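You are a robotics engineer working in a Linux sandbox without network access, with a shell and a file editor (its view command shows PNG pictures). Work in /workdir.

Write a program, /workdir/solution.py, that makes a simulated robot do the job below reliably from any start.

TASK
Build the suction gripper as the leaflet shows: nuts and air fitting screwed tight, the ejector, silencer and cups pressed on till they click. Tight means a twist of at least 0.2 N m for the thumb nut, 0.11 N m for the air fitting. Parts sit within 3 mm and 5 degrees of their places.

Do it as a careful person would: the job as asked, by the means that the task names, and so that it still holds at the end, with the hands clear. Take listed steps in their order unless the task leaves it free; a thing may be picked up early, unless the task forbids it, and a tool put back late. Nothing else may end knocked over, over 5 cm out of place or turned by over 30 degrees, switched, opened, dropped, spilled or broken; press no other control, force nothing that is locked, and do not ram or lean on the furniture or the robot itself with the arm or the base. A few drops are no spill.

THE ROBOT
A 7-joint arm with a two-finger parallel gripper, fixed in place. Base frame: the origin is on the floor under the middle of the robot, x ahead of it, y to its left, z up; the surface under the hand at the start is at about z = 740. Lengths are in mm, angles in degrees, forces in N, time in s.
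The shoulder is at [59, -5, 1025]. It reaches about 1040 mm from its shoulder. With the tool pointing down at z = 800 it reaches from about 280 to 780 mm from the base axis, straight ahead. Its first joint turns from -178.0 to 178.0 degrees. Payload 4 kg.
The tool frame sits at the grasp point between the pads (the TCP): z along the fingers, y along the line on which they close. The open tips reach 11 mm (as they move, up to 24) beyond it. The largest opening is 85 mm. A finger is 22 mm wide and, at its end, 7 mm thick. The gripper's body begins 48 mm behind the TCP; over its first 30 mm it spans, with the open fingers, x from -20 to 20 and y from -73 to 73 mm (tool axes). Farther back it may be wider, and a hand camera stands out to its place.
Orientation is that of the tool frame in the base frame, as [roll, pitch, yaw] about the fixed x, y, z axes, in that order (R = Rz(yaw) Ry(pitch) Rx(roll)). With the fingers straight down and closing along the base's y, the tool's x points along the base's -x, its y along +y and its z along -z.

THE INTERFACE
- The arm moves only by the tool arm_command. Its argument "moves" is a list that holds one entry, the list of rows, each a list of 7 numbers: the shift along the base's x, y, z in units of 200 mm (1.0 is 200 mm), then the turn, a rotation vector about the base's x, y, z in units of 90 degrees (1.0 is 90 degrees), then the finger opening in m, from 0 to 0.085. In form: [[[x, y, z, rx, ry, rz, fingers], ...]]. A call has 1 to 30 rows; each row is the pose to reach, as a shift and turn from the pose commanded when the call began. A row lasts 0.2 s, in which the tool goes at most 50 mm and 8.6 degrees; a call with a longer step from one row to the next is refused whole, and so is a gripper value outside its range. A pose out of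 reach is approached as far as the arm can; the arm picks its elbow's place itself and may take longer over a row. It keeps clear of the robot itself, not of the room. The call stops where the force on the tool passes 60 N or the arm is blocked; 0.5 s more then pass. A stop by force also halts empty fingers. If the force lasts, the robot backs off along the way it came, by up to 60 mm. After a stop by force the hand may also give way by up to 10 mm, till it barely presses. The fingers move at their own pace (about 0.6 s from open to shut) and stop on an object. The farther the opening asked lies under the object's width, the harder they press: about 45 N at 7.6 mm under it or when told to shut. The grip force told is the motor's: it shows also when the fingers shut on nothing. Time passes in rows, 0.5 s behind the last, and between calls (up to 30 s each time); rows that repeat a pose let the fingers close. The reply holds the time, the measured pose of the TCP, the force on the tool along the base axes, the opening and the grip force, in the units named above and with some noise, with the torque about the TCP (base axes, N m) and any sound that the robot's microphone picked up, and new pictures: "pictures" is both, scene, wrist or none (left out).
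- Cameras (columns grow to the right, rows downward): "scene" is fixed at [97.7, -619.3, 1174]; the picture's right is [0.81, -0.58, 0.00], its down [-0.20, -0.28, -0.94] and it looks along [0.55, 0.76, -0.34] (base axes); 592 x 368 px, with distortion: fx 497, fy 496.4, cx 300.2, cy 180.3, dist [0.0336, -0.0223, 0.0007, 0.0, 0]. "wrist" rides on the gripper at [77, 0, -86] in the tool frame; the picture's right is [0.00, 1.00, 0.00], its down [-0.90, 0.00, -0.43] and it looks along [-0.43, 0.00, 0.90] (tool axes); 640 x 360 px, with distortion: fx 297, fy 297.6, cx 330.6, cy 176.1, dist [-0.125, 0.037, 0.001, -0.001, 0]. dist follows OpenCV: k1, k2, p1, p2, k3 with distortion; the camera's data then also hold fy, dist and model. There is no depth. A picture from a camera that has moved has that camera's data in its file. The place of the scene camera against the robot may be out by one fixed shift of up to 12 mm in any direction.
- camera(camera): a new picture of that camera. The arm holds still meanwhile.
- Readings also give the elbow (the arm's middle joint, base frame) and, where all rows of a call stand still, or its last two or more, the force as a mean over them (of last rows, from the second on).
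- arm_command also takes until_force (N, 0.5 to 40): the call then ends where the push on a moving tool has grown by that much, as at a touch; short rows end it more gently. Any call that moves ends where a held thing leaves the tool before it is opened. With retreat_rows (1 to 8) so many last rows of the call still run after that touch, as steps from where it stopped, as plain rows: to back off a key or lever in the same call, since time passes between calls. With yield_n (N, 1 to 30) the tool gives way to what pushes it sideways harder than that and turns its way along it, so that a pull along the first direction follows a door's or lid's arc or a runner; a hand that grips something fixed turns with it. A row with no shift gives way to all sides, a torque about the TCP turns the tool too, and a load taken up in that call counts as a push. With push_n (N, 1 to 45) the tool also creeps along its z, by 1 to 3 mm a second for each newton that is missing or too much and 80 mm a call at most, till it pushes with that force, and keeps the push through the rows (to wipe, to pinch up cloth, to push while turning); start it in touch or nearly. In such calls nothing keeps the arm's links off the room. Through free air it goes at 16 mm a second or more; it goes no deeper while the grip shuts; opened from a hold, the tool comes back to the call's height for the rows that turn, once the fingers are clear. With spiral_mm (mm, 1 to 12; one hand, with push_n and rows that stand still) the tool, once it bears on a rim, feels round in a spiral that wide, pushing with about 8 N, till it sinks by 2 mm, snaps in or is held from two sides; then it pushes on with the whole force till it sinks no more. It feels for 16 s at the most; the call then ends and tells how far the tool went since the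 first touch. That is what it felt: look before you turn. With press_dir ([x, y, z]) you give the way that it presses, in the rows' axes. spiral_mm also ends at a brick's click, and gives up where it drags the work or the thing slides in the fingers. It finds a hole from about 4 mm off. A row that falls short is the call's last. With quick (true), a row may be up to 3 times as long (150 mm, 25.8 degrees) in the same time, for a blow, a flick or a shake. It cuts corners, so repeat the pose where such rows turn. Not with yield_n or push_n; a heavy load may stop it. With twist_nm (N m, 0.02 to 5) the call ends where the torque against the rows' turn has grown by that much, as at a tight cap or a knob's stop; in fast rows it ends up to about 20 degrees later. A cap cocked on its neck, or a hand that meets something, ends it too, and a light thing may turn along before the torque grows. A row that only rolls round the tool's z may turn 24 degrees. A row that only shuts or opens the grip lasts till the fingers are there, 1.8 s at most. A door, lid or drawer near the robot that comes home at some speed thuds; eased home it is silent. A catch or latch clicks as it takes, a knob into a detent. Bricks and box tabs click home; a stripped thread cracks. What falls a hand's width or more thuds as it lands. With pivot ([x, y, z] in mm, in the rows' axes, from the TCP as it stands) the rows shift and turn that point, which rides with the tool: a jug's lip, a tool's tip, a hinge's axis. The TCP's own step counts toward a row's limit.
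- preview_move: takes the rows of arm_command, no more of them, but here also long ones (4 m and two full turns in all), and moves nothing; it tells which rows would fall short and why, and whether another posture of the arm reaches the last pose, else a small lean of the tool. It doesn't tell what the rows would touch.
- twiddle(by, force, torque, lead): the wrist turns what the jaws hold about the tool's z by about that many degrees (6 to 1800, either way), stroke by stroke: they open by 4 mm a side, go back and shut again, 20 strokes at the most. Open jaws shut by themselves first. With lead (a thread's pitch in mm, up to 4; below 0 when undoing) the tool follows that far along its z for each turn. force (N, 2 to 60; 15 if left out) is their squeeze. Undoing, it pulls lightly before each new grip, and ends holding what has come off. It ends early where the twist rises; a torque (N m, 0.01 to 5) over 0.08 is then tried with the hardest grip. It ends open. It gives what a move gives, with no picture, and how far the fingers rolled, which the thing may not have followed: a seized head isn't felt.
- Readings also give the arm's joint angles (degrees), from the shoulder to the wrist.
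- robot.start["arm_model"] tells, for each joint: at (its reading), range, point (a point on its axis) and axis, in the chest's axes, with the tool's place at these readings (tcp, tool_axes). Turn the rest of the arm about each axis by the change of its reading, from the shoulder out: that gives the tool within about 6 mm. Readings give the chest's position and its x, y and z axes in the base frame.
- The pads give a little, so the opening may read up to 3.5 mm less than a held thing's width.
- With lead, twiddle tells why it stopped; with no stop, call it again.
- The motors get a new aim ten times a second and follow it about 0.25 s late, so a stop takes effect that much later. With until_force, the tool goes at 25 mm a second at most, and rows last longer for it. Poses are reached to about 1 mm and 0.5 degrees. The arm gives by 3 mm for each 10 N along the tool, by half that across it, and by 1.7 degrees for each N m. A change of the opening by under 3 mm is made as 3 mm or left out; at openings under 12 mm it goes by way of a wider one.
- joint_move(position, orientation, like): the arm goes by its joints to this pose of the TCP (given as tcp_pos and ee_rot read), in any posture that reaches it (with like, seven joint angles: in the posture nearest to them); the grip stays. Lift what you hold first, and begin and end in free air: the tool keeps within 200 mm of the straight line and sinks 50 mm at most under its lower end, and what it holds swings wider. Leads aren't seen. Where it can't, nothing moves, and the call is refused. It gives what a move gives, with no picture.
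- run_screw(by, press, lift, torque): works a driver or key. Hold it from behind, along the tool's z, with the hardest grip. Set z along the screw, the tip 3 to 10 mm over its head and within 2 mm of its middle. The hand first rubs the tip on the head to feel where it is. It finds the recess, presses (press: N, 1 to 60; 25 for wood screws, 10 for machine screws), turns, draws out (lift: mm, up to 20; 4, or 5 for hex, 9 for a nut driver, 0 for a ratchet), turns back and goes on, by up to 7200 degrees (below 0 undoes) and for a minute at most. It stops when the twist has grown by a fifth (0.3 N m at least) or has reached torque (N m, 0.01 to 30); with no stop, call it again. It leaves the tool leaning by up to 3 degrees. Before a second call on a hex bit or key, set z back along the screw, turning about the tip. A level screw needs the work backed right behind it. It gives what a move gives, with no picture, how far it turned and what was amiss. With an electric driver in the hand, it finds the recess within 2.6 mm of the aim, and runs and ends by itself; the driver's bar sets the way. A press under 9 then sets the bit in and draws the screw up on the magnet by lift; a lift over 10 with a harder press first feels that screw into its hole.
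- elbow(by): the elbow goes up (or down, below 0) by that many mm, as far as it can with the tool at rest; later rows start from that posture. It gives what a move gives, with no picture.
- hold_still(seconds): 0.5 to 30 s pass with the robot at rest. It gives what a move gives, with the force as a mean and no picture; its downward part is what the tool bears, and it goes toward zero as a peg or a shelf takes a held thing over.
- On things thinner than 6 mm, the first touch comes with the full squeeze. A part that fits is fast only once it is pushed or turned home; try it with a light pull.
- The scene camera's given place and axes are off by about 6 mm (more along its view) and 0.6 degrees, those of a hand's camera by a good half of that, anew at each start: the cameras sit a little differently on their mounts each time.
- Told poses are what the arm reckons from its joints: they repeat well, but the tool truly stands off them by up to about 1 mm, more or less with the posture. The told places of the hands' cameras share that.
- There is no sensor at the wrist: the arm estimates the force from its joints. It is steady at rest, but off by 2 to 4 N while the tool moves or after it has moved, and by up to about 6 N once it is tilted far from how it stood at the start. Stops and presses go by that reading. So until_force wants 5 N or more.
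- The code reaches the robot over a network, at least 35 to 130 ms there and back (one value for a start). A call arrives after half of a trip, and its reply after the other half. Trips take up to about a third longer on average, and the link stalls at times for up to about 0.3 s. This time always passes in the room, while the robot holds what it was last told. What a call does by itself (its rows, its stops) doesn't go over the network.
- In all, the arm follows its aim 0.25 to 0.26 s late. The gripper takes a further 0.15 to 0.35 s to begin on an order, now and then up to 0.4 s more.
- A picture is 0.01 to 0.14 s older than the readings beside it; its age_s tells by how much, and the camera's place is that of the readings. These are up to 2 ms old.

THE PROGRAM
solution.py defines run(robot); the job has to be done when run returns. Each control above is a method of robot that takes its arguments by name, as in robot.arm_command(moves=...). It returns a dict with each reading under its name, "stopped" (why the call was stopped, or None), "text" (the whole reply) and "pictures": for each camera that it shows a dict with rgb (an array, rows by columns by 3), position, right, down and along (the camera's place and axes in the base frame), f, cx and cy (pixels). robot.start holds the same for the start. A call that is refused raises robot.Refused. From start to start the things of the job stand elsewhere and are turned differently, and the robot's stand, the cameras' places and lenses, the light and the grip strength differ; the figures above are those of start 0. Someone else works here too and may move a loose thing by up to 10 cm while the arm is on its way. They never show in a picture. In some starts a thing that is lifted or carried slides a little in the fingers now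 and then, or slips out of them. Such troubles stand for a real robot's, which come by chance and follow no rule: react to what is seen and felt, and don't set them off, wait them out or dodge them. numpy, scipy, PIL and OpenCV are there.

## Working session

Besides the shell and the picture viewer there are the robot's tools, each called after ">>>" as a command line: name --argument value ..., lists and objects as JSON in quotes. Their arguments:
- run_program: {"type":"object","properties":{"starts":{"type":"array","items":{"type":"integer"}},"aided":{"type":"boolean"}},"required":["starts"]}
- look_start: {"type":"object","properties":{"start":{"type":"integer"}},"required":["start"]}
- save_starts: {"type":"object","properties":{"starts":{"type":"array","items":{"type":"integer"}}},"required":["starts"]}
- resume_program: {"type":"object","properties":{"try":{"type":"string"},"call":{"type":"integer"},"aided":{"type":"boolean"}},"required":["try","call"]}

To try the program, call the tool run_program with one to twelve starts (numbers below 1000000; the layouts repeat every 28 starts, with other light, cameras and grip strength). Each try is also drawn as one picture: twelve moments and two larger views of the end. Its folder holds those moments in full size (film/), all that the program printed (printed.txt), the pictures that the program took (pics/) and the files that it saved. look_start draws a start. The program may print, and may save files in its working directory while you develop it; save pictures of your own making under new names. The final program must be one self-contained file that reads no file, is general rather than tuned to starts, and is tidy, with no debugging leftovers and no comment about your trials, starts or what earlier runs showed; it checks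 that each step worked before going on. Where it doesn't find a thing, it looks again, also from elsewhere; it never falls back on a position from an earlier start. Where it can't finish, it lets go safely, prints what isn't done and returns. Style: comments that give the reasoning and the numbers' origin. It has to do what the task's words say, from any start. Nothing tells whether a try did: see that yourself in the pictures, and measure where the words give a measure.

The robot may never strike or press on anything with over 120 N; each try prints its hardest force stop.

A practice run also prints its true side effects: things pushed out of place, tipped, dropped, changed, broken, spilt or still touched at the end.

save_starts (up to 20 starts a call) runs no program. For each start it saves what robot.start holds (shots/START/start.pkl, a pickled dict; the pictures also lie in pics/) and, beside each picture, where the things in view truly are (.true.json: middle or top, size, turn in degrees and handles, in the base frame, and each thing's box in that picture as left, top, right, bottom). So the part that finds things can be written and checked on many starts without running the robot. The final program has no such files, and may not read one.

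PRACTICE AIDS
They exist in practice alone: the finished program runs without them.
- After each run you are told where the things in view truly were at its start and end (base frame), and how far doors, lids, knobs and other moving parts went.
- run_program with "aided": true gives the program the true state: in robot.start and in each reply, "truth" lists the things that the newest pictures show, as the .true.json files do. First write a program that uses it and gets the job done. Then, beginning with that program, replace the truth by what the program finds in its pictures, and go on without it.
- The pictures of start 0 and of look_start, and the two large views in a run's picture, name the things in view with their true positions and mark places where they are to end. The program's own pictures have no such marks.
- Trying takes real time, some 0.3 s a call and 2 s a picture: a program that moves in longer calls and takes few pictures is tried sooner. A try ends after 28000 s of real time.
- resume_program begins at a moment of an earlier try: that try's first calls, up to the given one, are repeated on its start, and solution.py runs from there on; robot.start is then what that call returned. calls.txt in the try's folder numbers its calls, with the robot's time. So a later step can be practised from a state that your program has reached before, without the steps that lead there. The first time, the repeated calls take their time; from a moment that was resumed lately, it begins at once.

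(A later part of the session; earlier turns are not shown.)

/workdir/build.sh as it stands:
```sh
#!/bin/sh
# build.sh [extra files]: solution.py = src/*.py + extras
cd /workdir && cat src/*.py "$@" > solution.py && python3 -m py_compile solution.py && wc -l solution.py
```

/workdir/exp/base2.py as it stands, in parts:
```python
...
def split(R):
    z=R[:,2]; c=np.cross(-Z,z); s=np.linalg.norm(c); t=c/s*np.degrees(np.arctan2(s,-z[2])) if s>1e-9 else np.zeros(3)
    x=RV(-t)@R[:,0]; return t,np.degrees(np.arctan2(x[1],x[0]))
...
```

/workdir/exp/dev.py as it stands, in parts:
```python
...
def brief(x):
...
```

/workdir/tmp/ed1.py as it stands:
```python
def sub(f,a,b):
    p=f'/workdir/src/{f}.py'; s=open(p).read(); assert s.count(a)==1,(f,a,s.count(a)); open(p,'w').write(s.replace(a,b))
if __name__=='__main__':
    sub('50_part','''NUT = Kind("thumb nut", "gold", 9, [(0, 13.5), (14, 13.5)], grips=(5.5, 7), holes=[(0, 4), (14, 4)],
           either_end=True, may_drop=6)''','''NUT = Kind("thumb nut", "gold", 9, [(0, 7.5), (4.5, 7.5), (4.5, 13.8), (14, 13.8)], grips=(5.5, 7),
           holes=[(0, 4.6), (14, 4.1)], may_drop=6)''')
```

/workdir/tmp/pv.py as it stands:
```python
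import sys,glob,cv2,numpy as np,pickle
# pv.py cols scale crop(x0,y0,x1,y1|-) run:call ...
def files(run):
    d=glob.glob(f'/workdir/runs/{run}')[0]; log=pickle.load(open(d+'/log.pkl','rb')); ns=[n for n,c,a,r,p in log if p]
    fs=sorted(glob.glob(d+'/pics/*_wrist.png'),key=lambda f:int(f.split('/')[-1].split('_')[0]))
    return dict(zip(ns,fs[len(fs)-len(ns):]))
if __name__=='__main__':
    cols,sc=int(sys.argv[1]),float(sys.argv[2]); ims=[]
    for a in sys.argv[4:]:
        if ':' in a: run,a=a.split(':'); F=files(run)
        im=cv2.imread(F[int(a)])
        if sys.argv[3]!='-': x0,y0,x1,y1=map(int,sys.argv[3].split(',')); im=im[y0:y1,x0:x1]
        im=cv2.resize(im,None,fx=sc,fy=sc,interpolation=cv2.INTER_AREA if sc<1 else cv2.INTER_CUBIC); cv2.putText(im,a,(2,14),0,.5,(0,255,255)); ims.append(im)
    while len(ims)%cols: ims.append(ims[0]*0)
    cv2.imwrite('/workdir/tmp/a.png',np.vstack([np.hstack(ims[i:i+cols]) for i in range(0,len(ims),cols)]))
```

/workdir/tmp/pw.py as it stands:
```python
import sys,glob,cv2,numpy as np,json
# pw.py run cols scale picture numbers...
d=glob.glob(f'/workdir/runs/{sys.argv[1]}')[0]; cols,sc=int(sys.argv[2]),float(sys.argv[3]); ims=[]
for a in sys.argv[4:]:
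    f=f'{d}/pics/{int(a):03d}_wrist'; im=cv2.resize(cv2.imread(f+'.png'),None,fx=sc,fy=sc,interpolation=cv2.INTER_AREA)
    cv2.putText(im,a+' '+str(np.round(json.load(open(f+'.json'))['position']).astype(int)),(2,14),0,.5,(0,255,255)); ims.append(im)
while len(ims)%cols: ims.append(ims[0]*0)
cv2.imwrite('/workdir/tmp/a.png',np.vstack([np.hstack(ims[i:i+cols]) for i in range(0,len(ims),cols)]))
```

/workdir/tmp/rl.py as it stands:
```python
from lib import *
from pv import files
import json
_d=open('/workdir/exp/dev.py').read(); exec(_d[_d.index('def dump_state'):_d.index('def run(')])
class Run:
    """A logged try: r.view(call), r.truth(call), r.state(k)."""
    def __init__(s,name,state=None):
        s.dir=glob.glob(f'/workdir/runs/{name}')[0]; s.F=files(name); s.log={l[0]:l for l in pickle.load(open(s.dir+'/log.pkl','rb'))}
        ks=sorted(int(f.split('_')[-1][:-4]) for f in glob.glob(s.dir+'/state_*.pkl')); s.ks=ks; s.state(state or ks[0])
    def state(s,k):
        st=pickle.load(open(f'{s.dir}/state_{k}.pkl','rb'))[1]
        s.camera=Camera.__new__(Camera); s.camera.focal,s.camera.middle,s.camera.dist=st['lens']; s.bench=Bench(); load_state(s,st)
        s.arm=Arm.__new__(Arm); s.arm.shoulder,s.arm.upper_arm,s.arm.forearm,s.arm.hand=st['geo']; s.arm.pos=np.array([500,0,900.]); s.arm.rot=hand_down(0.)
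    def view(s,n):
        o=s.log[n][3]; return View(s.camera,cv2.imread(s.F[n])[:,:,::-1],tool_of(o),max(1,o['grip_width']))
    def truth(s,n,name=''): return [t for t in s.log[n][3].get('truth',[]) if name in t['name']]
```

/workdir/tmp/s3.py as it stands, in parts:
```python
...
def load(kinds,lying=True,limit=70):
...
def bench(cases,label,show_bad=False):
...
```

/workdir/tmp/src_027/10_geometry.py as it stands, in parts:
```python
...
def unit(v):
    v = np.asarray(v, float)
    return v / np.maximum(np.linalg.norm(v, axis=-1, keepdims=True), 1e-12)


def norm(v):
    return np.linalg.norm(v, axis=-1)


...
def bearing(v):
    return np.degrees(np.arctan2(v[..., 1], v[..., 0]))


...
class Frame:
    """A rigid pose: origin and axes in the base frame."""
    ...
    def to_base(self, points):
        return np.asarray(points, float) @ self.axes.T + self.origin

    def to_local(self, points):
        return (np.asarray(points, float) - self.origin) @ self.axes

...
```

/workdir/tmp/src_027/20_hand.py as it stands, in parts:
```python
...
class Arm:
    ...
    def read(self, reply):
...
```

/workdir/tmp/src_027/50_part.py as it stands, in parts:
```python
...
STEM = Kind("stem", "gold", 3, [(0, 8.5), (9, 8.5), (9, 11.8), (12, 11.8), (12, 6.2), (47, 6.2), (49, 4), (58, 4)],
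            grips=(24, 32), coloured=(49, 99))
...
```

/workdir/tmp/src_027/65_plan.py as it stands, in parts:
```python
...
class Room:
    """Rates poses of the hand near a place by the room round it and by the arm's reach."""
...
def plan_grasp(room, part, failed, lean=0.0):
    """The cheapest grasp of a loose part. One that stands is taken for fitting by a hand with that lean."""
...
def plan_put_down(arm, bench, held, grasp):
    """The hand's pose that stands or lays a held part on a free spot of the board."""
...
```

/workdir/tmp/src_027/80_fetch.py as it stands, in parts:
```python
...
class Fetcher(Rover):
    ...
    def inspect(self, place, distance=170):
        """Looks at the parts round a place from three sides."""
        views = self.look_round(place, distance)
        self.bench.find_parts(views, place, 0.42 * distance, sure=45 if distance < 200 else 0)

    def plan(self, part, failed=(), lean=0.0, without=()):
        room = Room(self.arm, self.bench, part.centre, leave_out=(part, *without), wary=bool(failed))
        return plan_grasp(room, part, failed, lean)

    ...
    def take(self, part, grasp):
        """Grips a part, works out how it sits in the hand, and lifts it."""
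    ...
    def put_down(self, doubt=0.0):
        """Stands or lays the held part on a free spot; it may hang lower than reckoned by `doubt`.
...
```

View /workdir/tmp/a.png

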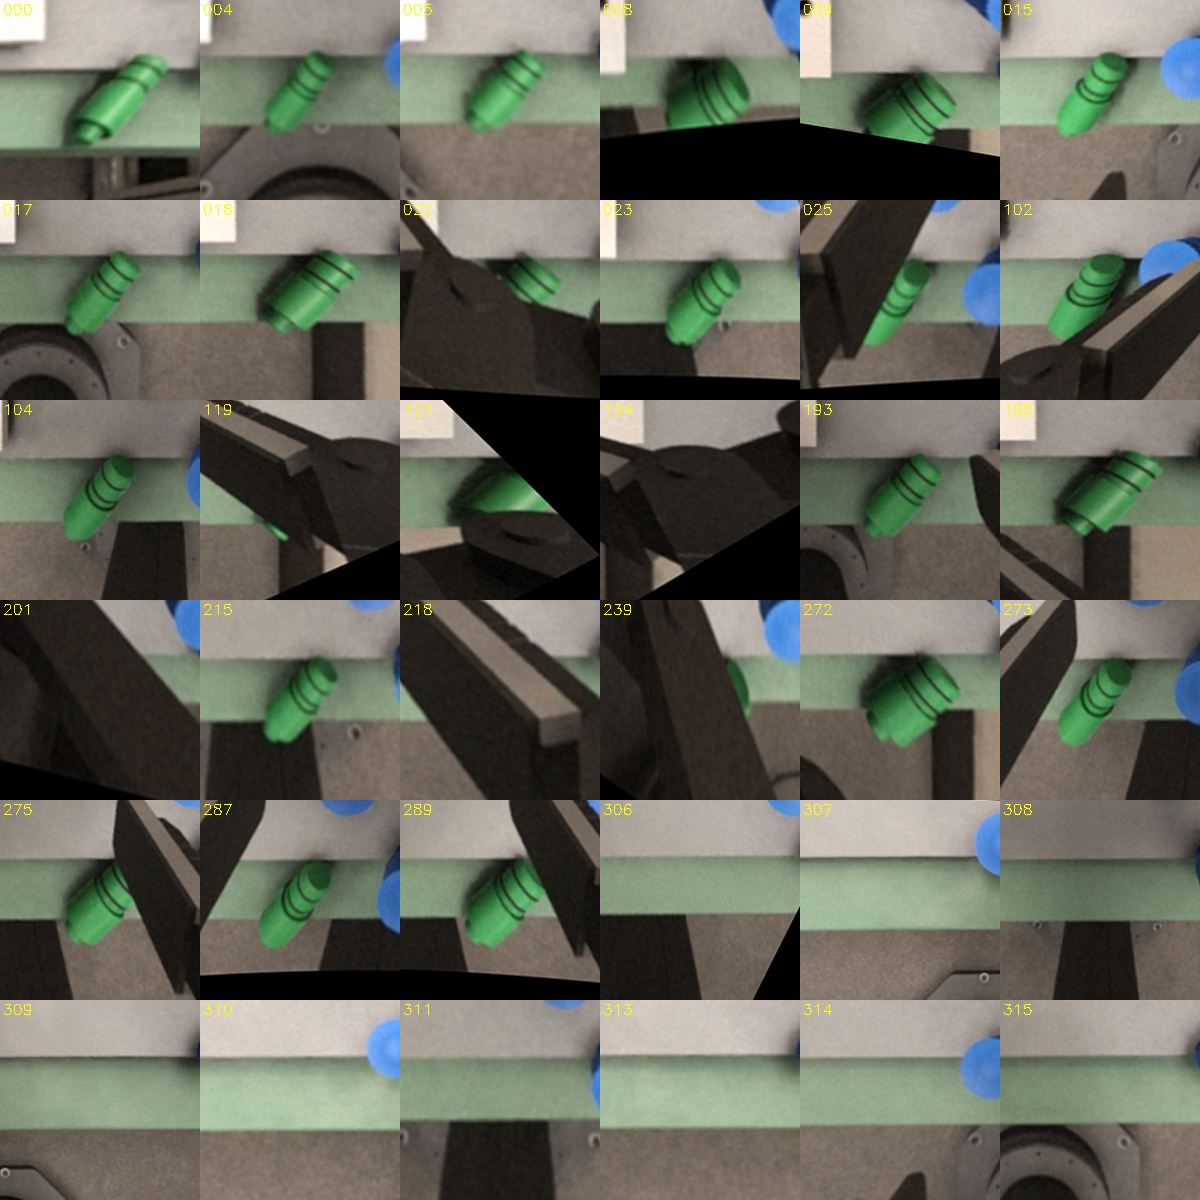

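```bash
cd /workdir/tmp && for d in ../runs/0*_start*; do n=${d##*start}; if [ $((n%28)) = 15 ]; then echo $d; fi; done; cat ../exp/dev.py; ls ../shots | tr '\n' ' '
```

```text
../runs/008_start15
../runs/009_start15
../runs/012_start15
../runs/014_start15
../runs/019_start43
../runs/020_start71
../runs/021_start127
../runs/025_start211
../runs/027_start267


# ================================================================ development wrapper
real_run = run
import builtins, pickle, time, os, traceback, functools
np.set_printoptions(suppress=True, precision=1, linewidth=200, legacy='1.25')
DEV = dict(resume=None, first=0, last=99, skip=())
#CONFIG


def dump_state(b):
    be = b.bench
    P = lambda p: (p.kind.name, p.centre, p.axis, p.score)
    F = lambda f: None if f is None else (f.origin, f.axes)
    return dict(mount=F(b.camera.mount), neutral=b.camera.neutral, board=F(be.board.frame), manifold=F(be.manifold.frame), plate=F(be.plate.frame),
                loose=[P(p) for p in be.loose], seats=[SEATS.index(p) for p in be.mounted], clamped=be.clamped, clutter=be.clutter,
                lens=(b.camera.focal, b.camera.middle, b.camera.dist), geo=(b.arm.shoulder, b.arm.upper_arm, b.arm.forearm, b.arm.hand),
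                extra={k: getattr(b, k) for k in getattr(b, 'KEEP', ()) if hasattr(b, k)})


def load_state(b, s):
    be = b.bench
    P = lambda t: Part([k for k in KINDS if k.name == t[0]][0], *t[1:])
    b.camera.mount, b.camera.neutral = Frame(*s['mount']), s['neutral']
    be.board.frame, be.manifold.frame, be.plate.frame = Frame(*s['board']), Frame(*s['manifold']), Frame(*s['plate'])
    be.loose, be.mounted, be.clamped, be.clutter = [P(t) for t in s['loose']], [SEATS[k] for k in s.get('seats', [])], s['clamped'], s['clutter']
    be.follow_manifold()
    for k, v in s['extra'].items():
        setattr(b, k, v)


def brief(x):
    if isinstance(x, Part): return f"<{x.kind.name} {x.centre} ax{np.round(x.axis*100).astype(int)} s{x.score:.2f}>"
    if isinstance(x, Grasp): return f"<G{x.purpose} {x.pos} lean{angle(x.rot[:,2],-UP):.0f} yaw{lean_and_yaw(x.rot)[1]:.0f} w{x.width:.0f}/{x.opening:.0f} c{x.cost:.1f} d{x.drop:.1f}>"
    if isinstance(x, Kind): return x.name
    if isinstance(x, Seat): return f'{x.kind.name} {x.place}'
    if isinstance(x, np.ndarray): return str(x) if x.ndim == 1 and x.size < 8 else '.'
    if isinstance(x, (float, np.floating)): return f"{x:.2f}"
    if isinstance(x, (tuple, list)) and len(x) < 5: return '(' + ','.join(brief(y) for y in x) + ')'
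    if isinstance(x, (int, str, bool, np.bool_)) or x is None: return str(x)
    return '.'


def run(robot):
    out = open('log.txt', 'w', buffering=1); log = []; t0 = time.time(); n = [0]; depth = [0]; events = []
    def say(*a): builtins.print(' ' * depth[0] + ' '.join(map(str, a)), file=out)
    state = None
    if DEV['resume']:
        n[0], state = pickle.loads(DEV['resume'])
        robot.start.setdefault('arm_model', state['model']); robot.start['pictures'] = dict(wrist=state['picture'])
    start = robot.start
    plain = Arm.call
    def call(self, control, **a):
        n[0] += 1
        plain(self, control, **a); r = self.reply
        log.append((n[0], control, a, {k: v for k, v in r.items() if k != 'pictures'}, bool(r.get('pictures'))))
        known = ('time_s', 'tcp_pos', 'ee_rot', 'wrist_force', 'mean force', 'torque', 'grip_width', 'grasp_force', 'joint angles', 'elbow', 'chest', 'joints allow', 'truth', 'pictures', 'text', 'stopped')
        more = {k: v for k, v in r.items() if not k.startswith(known)}
        say(f"#{n[0]} t{r['time_s']}", control[:5], len(a['moves'][0]) if 'moves' in a else '', {k: v for k, v in a.items() if k not in ('moves', 'pictures')} or '',
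            self.pos, 'F', self.force, f"w{self.width} g{r['grasp_force']}", f"Tz{r['torque'][2]} yaw{r['ee_rot'][2]}" if control == 'twiddle' or 'twist_nm' in a else '', 'PIC' if r.get('pictures') else '', more or '', (r['stopped'] or '')[:150])
        return r
    Arm.call = call
    def trace(owner, name, args=True):
        f = owner[name] if isinstance(owner, dict) else getattr(owner, name)
        @functools.wraps(f)
        def g(*a, **k):
            if args: say('>', name, *[brief(x) for x in a if brief(x) != '.'])
            depth[0] += 1
            try:
                r = f(*a, **k)
            except (Mishap, Unfinished) as e:
                if not getattr(e, 'told', 0): say('!!', name, repr(e)); events.append(f"#{n[0]} {str(e)[-22:]}"); e.told = 1
                raise
            finally:
                depth[0] -= 1
            if brief(r) not in ('None', '.'): say('<', name, brief(r))
            return r
        owner.__setitem__(name, g) if isinstance(owner, dict) else setattr(owner, name, g)
    for name in TRACED: 
        if hasattr(Builder, name): trace(Builder, name)
    for name in ('plan_grasp', 'plan_put_down'): trace(globals(), name, False)
    fit = Slab.fit
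    def slab_fit(self, views, *a, **k):
        r = fit(self, views, *a, **k); say('slab', self.half, len(views), self.frame.origin, f"yaw{self.frame.yaw:.2f} tilt{angle(self.frame.axes[:,2],UP):.1f} share{r:.2f}"); return r
    Slab.fit = slab_fit
    find = Bench.find_parts
    def find_parts(self, views, centre, radius, *a, **k):
        t = time.time(); old = list(self.loose); got = find(self, views, centre, radius, *a, **k)
        say(f"found {time.time()-t:.0f}s", *[brief(p) for p in self.loose if p not in old], '| gone', *[p.kind.name for p in old if p not in self.loose]); return got
    Bench.find_parts = find_parts
    plain_next, plain_init, steps, B = Builder.next_step, Builder.__init__, [DEV['first']], []
    def init(self, robot):
        plain_init(self, robot); B.append(self)
        if state:
            load_state(self, state); self.arm.shoulder, self.arm.upper_arm, self.arm.forearm, self.arm.hand = state['geo']
    def next_step(self):
        step = plain_next(self)
        if self.bench.clutter is not None and not self.troubled:
            pickle.dump((n[0], dict(dump_state(self), model=start['arm_model'], picture={k: v for k, v in start['pictures']['wrist'].items() if k != 'rgb'})), open(f'state_{steps[0]}.pkl', 'wb'))
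        if step is None or len(self.bench.mounted) >= DEV['last']: return None
        say('=== STEP', steps[0], step[0].__name__, *map(brief, step[1:])); steps[0] += 1
        return step
    Builder.__init__, Builder.next_step = init, next_step
    showing = Part.showing
    def shown(self, view):
        r = showing(self, view); out.write(f' [{self.kind.name[:4]} {r:.2f}]'); return r
    Part.showing = shown
    globals()['print'] = lambda *a: (say('PRINT', *a), a[0].startswith('Mishap') or builtins.print(*a))
    try:
        real_run(robot)
    except Exception as e:
        say(traceback.format_exc()); builtins.print('CRASH', repr(e)[:200])
    finally:
        pickle.dump(log, open('log.pkl', 'wb'))
        builtins.print(f"seats {len(B[0].bench.mounted)} real {time.time()-t0:.0f}", '; '.join(events)[:300])


TRACED = ['inspect', 'choose', 'fetch', 'take', 'put_down', 'hover', 'enter', 'recover', 'survey', 'audit', 'screw', 'press', 'lay_plate', 'grip_handle', 'find_plate', 'in_the_way', 'calibrate']
0 1 10 11 12 13 14 15 16 17 18 19 2 28 29 3 30 37 4 43 5 56 6 7 8 9 
```

```bash
cd /workdir/runs && for r in 014_start15 019_start43 020_start71 021_start127 025_start211; do echo $r; grep -o -h -E "<ejector[^>]*>" $r/log.txt | uniq | head -8; grep -E -A0 "fetch ejector" $r/log.txt | head -1; done; cd ../tmp; cat > edge.py <<'E'
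from rl import *
names=sorted(os.path.basename(d) for d in glob.glob('/workdir/runs/02[0-6]_*') if os.path.exists(d+'/state_1.pkl')); seen={}
for n in names: seen[int(n.split('start')[1])%28]=n
for k in sorted(seen):
    b=Run(seen[k],1).bench
    for p in b.loose:
        L=b.board.frame.to_local(p.centre); tilt=np.degrees(np.arcsin(abs(p.axis[2])))
        if tilt<89.9 and (L[0]<-135 or (tilt>3 and p.kind is not STEM) or tilt>12): print(k,seen[k],p.kind.name,L.round(),round(tilt),round(bearing(p.axis)),round(p.score,2))
E
python3 edge.py
```

```text
014_start15
<ejector [471.8 -10.5 753.9] ax[-78  60 -17] s0.44>
<ejector [450.5 -35.9 750.8] ax[-79  62  -2] s0.56>
<ejector [637.5 -10.8 777. ] ax[  0   0 100] s0.33>
> fetch ejector 0.00
019_start43
<ejector [472.  -10.6 754.3] ax[-78  60 -17] s0.47>
<ejector [472.1 -10.9 754.4] ax[-78  60 -17] s0.46>
<ejector [472.1 -10.8 754.2] ax[-78  60 -17] s0.46>
<ejector [471.5 -10.5 754.3] ax[-79  59 -17] s0.40>
<ejector [472.  -11.  754.1] ax[-78  60 -17] s0.48>
<ejector [472.4 -11.2 754.4] ax[-79  59 -18] s0.48>
020_start71
<ejector [471.3 -11.  753.4] ax[-78  60 -17] s0.43>
<ejector [451.3 -32.8 750.3] ax[-79  61  -3] s0.57>
<ejector [637.7 -12.7 776.4] ax[  0   0 100] s0.36>
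> fetch ejector 0.00
021_start127
<ejector [471.2 -11.4 753.9] ax[-79  59 -19] s0.41>
<ejector [450.  -36.6 750.4] ax[-79  61  -2] s0.54>
<ejector [637.5 -12.1 776.8] ax[  0   0 100] s0.27>
> fetch ejector 0.00
025_start211
<ejector [471.5 -11.6 753.4] ax[-79  59 -18] s0.50>
<ejector [453.4 -33.5 750.3] ax[-79  61  -2] s0.58>
<ejector [ 566.3 -121.5  776.6] ax[  0   0 100] s0.36>
> fetch ejector 0.00 False
0 025_start196 thumb nut [ 97. 320.  -1.] 66 91 0.57
1 025_start197 thumb nut [-172.  153.    2.] 40 -179 0.45
2 026_start226 filter [177. 175.  -0.] 47 -2 0.43
3 025_start199 thumb nut [-122.  316.    3.] 35 88 0.45
4 026_start228 air fitting [-182. -134.    1.] 0 142 0.37
6 024_start174 ejector [-142. -247.   11.] 0 -77 0.39
6 024_start174 thumb nut [-176.  240.   -0.] 66 -177 0.55
7 024_start203 silencer [-45. 113.  13.] 3 0 0.36
8 026_start148 stem [227. -40.  20.] 85 -104 0.13
9 026_start233 air fitting [-146. -210.   11.] 1 -61 0.34
9 026_start233 stem [ 43. 334.  17.] 38 96 0.2
10 025_start206 stem [109. 333.  19.] 42 88 0.24
10 025_start206 silencer [ 155. -198.   12.] 4 -148 0.34
11 026_start207 ejector [-153. -252.   11.] 1 -46 0.51
12 026_start208 filter [-180.  177.   -2.] 0 178 0.4
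12 026_start208 filter [ 54. 322.  -2.] 3 89 0.39
12 026_start208 silencer [-199. -140.    2.] 3 -58 0.35
13 025_start209 thumb nut [-172.  120.    3.] 35 178 0.35
13 025_start209 air fitting [-188.  -91.    1.] 1 -146 0.25
15 025_start211 ejector [-186. -141.    4.] 10 143 0.5
15 025_start211 filter [-207.  235.   -2.] 1 153 0.39
16 024_start184 thumb nut [-171.  293.    3.] 36 -179 0.41
16 024_start184 air fitting [ -14. -164.   11.] 4 177 0.33
17 025_start213 air fitting [-155. -216.   11.] 0 -104 0.41
18 024_start186 thumb nut [-46. 320.  -1.] 69 88 0.64
18 024_start186 silencer [  40. -268.   12.] 4 -99 0.47
19 026_start243 thumb nut [-175.   28.   -1.] 67 178 0.58
20 026_start244 stem [ 51. 334.  18.] 39 94 0.25
21 026_start245 silencer [-128. -240.   13.] 4 -19 0.42
22 025_start218 thumb nut [172. 294.   2.] 37 1 0.38
22 025_start218 air fitting [-156. -174.   11.] 1 -50 0.35
24 025_start220 ejector [ -24. -288.   11.] 4 99 0.47
24 025_start220 thumb nut [ 53. 320.  -1.] 66 90 0.55
24 025_start220 air fitting [-136. -183.   11.] 0 180 0.25
26 024_start194 ejector [-115. -193.   11.] 4 77 0.45
27 025_start223 silencer [-181. -142.    3.] 2 -55 0.33
```

```bash
cd /workdir/tmp && cat > drift.py <<'E'
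from rl import *
import re,collections
out=collections.defaultdict(list)
for d in sorted(glob.glob('/workdir/runs/02[0-6]_*')):
    if not os.path.exists(d+'/state_1.pkl'): continue
    n=int(d.split('start')[1]); st=pickle.load(open(d+'/state_1.pkl','rb'))[1]; F=Frame(*st['board'])
    takes=[(m[1],np.array(m[2].split(),float)) for m in re.finditer(r'> take <([a-z ]+) \[([^\]]*)\]',open(d+'/log.txt').read())]
    for name,c,ax,s in st['loose']:
        T=[norm(p-c) for k,p in takes if k==name]
        if T and min(T)>4 and s>0.22: out[(n%28,name,tuple((F.to_local(c)[:2]/15).round()*15),round(np.degrees(np.arcsin(abs(ax[2])))/10)*10)].append((n,round(min(T))))
for k in sorted(out): print(k,out[k])
E
python3 drift.py; ls -d ../runs/02[0-6]_* | sed 's/.*start//' | awk '{c[$1%28]++} END{for(k=0;k<28;k++) printf "%d:%d ",k,c[k]}'
```

```text
(0, 'thumb nut', (90.0, 315.0), 60) [(140, 4)]
(4, 'silencer', (105.0, -255.0), 0) [(144, 5)]
(6, 'cup', (-45.0, -315.0), 80) [(146, 6)]
(6, 'silencer', (60.0, -180.0), 0) [(174, 4)]
(8, 'cup', (-30.0, -270.0), 90) [(148, 40)]
(11, 'silencer', (120.0, 15.0), 0) [(207, 225)]
(15, 'cup', (225.0, -285.0), 80) [(127, 5)]
(15, 'ejector', (-180.0, -135.0), 10) [(71, 30), (127, 33), (211, 29)]
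(18, 'cup', (-90.0, -180.0), 90) [(46, 68)]
(18, 'thumb nut', (-45.0, 315.0), 90) [(130, 4)]
(18, 'thumb nut', (-45.0, 330.0), 90) [(46, 5)]
(19, 'cup', (-45.0, -270.0), 90) [(243, 37)]
(20, 'stem', (-60.0, 270.0), 90) [(20, 46)]
(21, 'air fitting', (180.0, -285.0), 60) [(21, 8)]
(24, 'thumb nut', (60.0, 315.0), 90) [(24, 4)]
(25, 'air fitting', (180.0, -120.0), 0) [(25, 6)]
(26, 'stem', (135.0, 30.0), 90) [(26, 55)]
(27, 'cup', (-0.0, -285.0), 90) [(223, 74)]
0:3 1:3 2:2 3:3 4:2 5:2 6:2 7:4 8:3 9:2 10:2 11:3 12:4 13:3 14:2 15:3 16:2 17:2 18:3 19:1 20:3 21:3 22:3 23:3 24:3 25:2 26:3 27:2 
```

```bash
cd /workdir/runs && for s in 268 271 273; do echo == $s; cat 027_start$s/printed.txt; ls 027_start$s/pics | grep wrist.png | sed 's/_wrist.png//' | tr '\n' ' '; echo; done
```

```text
== 268
Mishap: the plate or the manifold is not where it should be
The suction gripper is built.
000 004 005 006 008 009 011 012 018 020 021 022 024 025 026 028 029 030 032 033 034 036 037 044 049 051 052 054 061 066 067 069 070 079 081 082 083 084 086 087 088 090 097 101 103 104 105 112 117 118 119 120 127 132 133 134 135 142 146 148 149 150 161 162 163 170 174 175 177 178 189 190 191 197 202 203 204 212 220 222 223 224 225 226 227 228 229 230 238 252 253 254 255 256 258 264 275 276 277 278 289 290 291 298 309 310 311 312 324 325 326 333 341 342 343 344 356 357 358 364 372 373 374 376 386 387 388 398 399 400 407 415 416 417 418 424 431 432 434 435 441 449 450 451 452 458 466 467 468 469 476 483 484 485 486 
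== 271
Mishap: the part does not find its seat
Mishap: the part does not find its seat
The suction gripper is built.
000 004 005 006 008 009 016 018 019 020 022 023 024 026 027 028 030 031 032 034 035 042 047 049 050 052 060 065 066 068 069 077 082 083 085 086 093 098 099 100 102 109 113 115 116 117 125 130 131 132 133 142 147 148 149 150 157 223 224 225 226 227 228 229 231 232 238 243 244 245 251 258 259 260 267 279 280 281 282 293 294 295 302 351 352 353 354 356 357 358 359 360 367 378 379 380 381 391 392 393 405 406 407 414 422 423 424 425 437 438 439 445 452 453 454 455 466 467 468 480 481 482 490 498 499 500 501 507 517 518 519 520 527 534 535 536 537 543 548 549 550 551 558 566 567 568 569 
== 273
Mishap: stopped in row 8: the held thing left the tool; the commanded pose is now the measured one
Mishap: stopped in row 5: the held thing left the tool; the commanded pose is now the measured one
The suction gripper is built.
000 004 005 006 008 009 016 018 019 020 022 023 024 026 027 028 030 031 032 034 035 043 048 049 051 052 064 065 067 074 079 080 082 083 095 096 097 105 109 110 112 113 124 126 127 134 138 139 141 142 148 153 154 155 156 163 167 169 170 171 172 173 174 176 177 183 188 189 190 191 198 202 203 204 205 212 216 217 218 226 233 234 235 242 254 255 256 257 267 268 269 276 287 288 289 290 300 301 302 313 314 315 321 325 326 327 328 329 330 331 333 334 344 345 346 352 360 361 362 363 375 376 377 388 390 391 398 406 407 408 409 420 421 422 429 436 437 438 439 445 452 453 455 456 462 469 470 471 472 478 486 487 488 489 495 502 503 504 505 
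```

```bash
cd /workdir/tmp && python3 pw.py 027_start271 3 0.7 148 149 150 157 223 238 251 267 293 302 351 367
```

```text
(no output)
```

View /workdir/tmp/a.png

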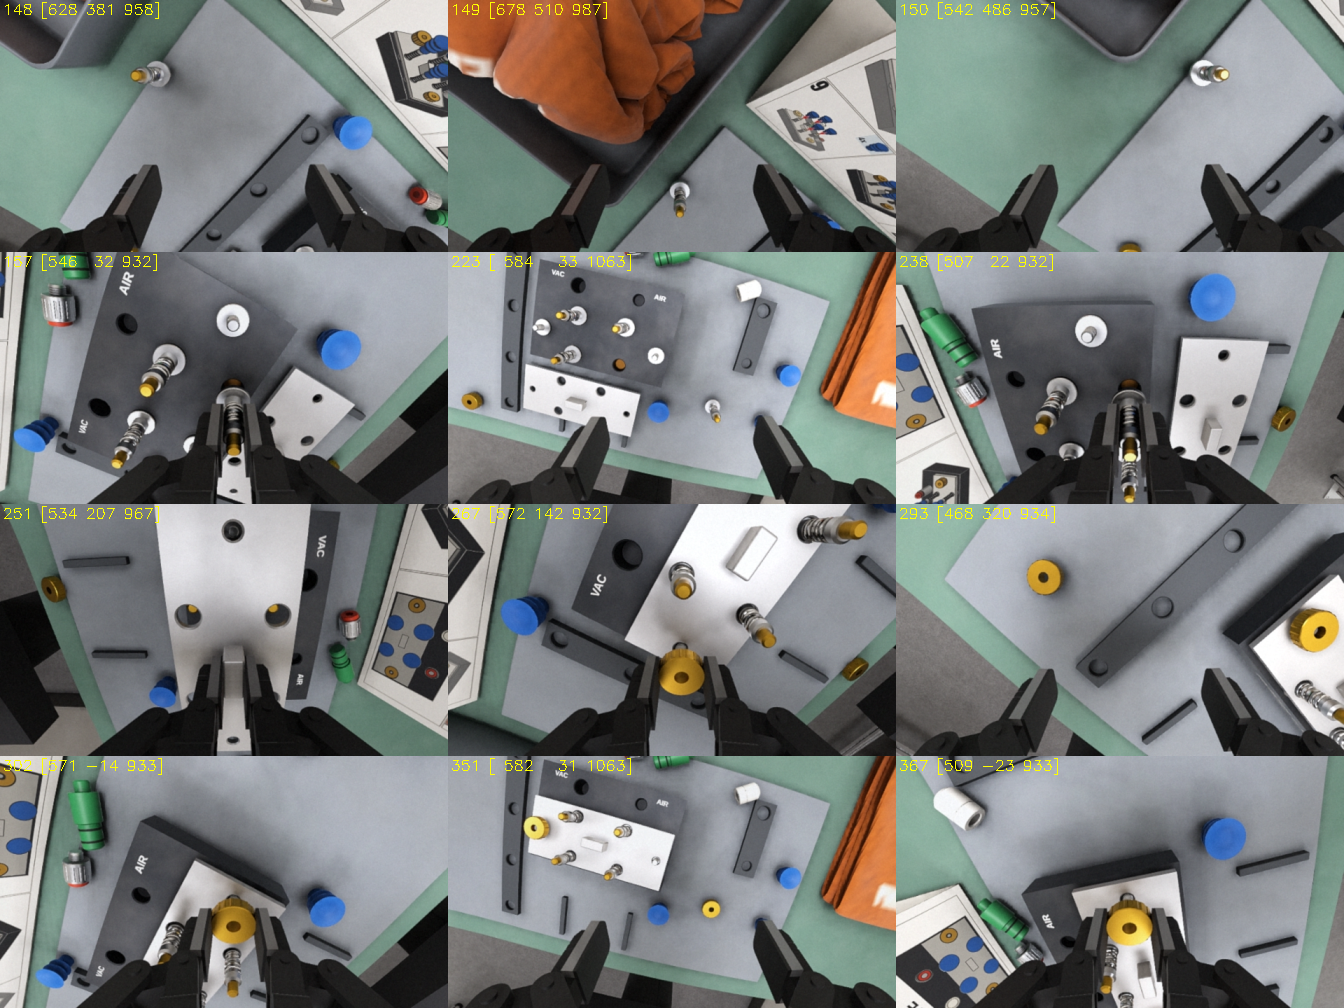

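```bash
cd /workdir/tmp && python3 - <<'E'
from ed1 import sub
sub('60_bench','''    def ground(self, place):
''','''    def may_roll_off(self):
        """The parts that lie in front of the board with one end up on its edge. That end can creep off
        in time, and the part then rolls as far as the bench's end."""
        return [part for part in self.loose if 0.1 < abs(part.axis[2]) < 0.5
                and self.board.frame.to_local(part.centre)[0] < -self.board.half[0]]

    def ground(self, place):
''')
sub('90_build','''        self.pulls = 0
''','''        self.pulls = self.rescues = 0
''')
sub('90_build','''            return self.clear_up,
        seat =''','''            return self.clear_up,
        if self.rescues < 3 and bench.may_roll_off():
            return self.rescue, bench.may_roll_off()[0].centre
        seat =''')
sub('90_build','''    def fit(self, seat):
''','''    def rescue(self, place):
        """Brings a part that may roll off the bench onto the board, long before its turn if need be."""
        self.rescues += 1
        self.inspect(place)
        part = next((part for part in self.bench.may_roll_off() if norm(part.centre - place) < 45), None)
        grasp = part and self.plan(part)
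        if grasp:
            self.take(part, grasp)
            self.put_down()

    def fit(self, seat):
''')
E
cat > res.py <<'E'
from rl import *
for d in sorted(glob.glob('/workdir/runs/0[12]*_*')):
    for f in sorted(glob.glob(d+'/state_*.pkl')):
        st=pickle.load(open(f,'rb'))[1]; F=Frame(*st['board'])
        L=[(n,c.round(),round(ax[2],2),round(s,2)) for n,c,ax,s in st['loose'] if 0.1<abs(ax[2])<0.5 and F.to_local(c)[0]<-165]
        if L and (int(d.split('start')[1])%28!=15 or f.endswith('_1.pkl')): print(f[14:],L)
for name in ('020_start71','021_start127','025_start211'):
    r=Run(name,1); b=r.bench; p=b.may_roll_off()[0]
    g=plan_grasp(Room(r.arm,b,p.centre,leave_out=(p,)),p,[]); print(brief(p),brief(g))
    b.loose.remove(p); held=p.to_local(Frame(g.pos,g.rot)); held.centre[1]=0; held.axis=unit(held.axis*[1,0,1])
    r.arm.pos,r.arm.rot=g.pos+[40,0,20],g.rot
    q=plan_put_down(r.arm,b,held,g); print('  ',brief(q),brief(held.to_base(Frame(q.pos,q.rot))))
E
python3 res.py
```

```text
012_start15/state_1.pkl [('ejector', array([472., -11., 755.]), -0.22, 0.46)]
014_start15/state_1.pkl [('ejector', array([472., -11., 754.]), -0.17, 0.44)]
019_start43/state_1.pkl [('ejector', array([472., -11., 754.]), -0.17, 0.47)]
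020_start71/state_1.pkl [('ejector', array([471., -11., 753.]), -0.17, 0.43)]
020_start96/state_1.pkl [('filter', array([329., 307., 748.]), 0.15, 0.28)]
020_start96/state_2.pkl [('filter', array([329., 307., 748.]), 0.15, 0.28)]
020_start96/state_3.pkl [('filter', array([329., 307., 748.]), 0.15, 0.28)]
021_start127/state_1.pkl [('ejector', array([471., -11., 754.]), -0.19, 0.41)]
025_start208/state_1.pkl [('filter', array([329., 308., 748.]), 0.1, 0.36)]
025_start208/state_2.pkl [('filter', array([329., 308., 748.]), 0.1, 0.36)]
025_start208/state_3.pkl [('filter', array([329., 308., 748.]), 0.1, 0.36)]
025_start211/state_1.pkl [('ejector', array([471., -12., 753.]), -0.18, 0.5)]
<ejector [471.3  -11.01 753.42] ax[-78  60 -17] s0.43> <G1 [462.53   2.64 771.62] lean33 yaw144 w22/35 c19.2 d0.0>
   <G1 [ 565.48 -141.09  788.37] lean70 yaw90 w22/34 c3.8 d0.0> <ejector [ 565.48 -119.85  776.38] ax[  0   0 100] s0.43>
<ejector [471.23 -11.4  753.87] ax[-79  59 -19] s0.41> <G1 [461.97   2.37 771.73] lean34 yaw144 w22/35 c19.2 d0.0>
   <G1 [ 565.38 -141.28  788.77] lean70 yaw90 w22/34 c3.8 d0.0> <ejector [ 565.38 -120.05  776.78] ax[  0   0 100] s0.41>
<ejector [471.46 -11.57 753.36] ax[-79  59 -18] s0.50> <G1 [462.36   2.11 771.39] lean34 yaw144 w22/35 c19.2 d0.0>
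   <G1 [ 565.93 -141.72  788.67] lean70 yaw90 w22/34 c3.9 d0.0> <ejector [ 565.93 -120.49  776.68] ax[  0   0 100] s0.50>
```

```bash
cd /workdir && ./build.sh && awk 'length>120' solution.py && cp -r src tmp/src_028
```

```text
2042 solution.py
```

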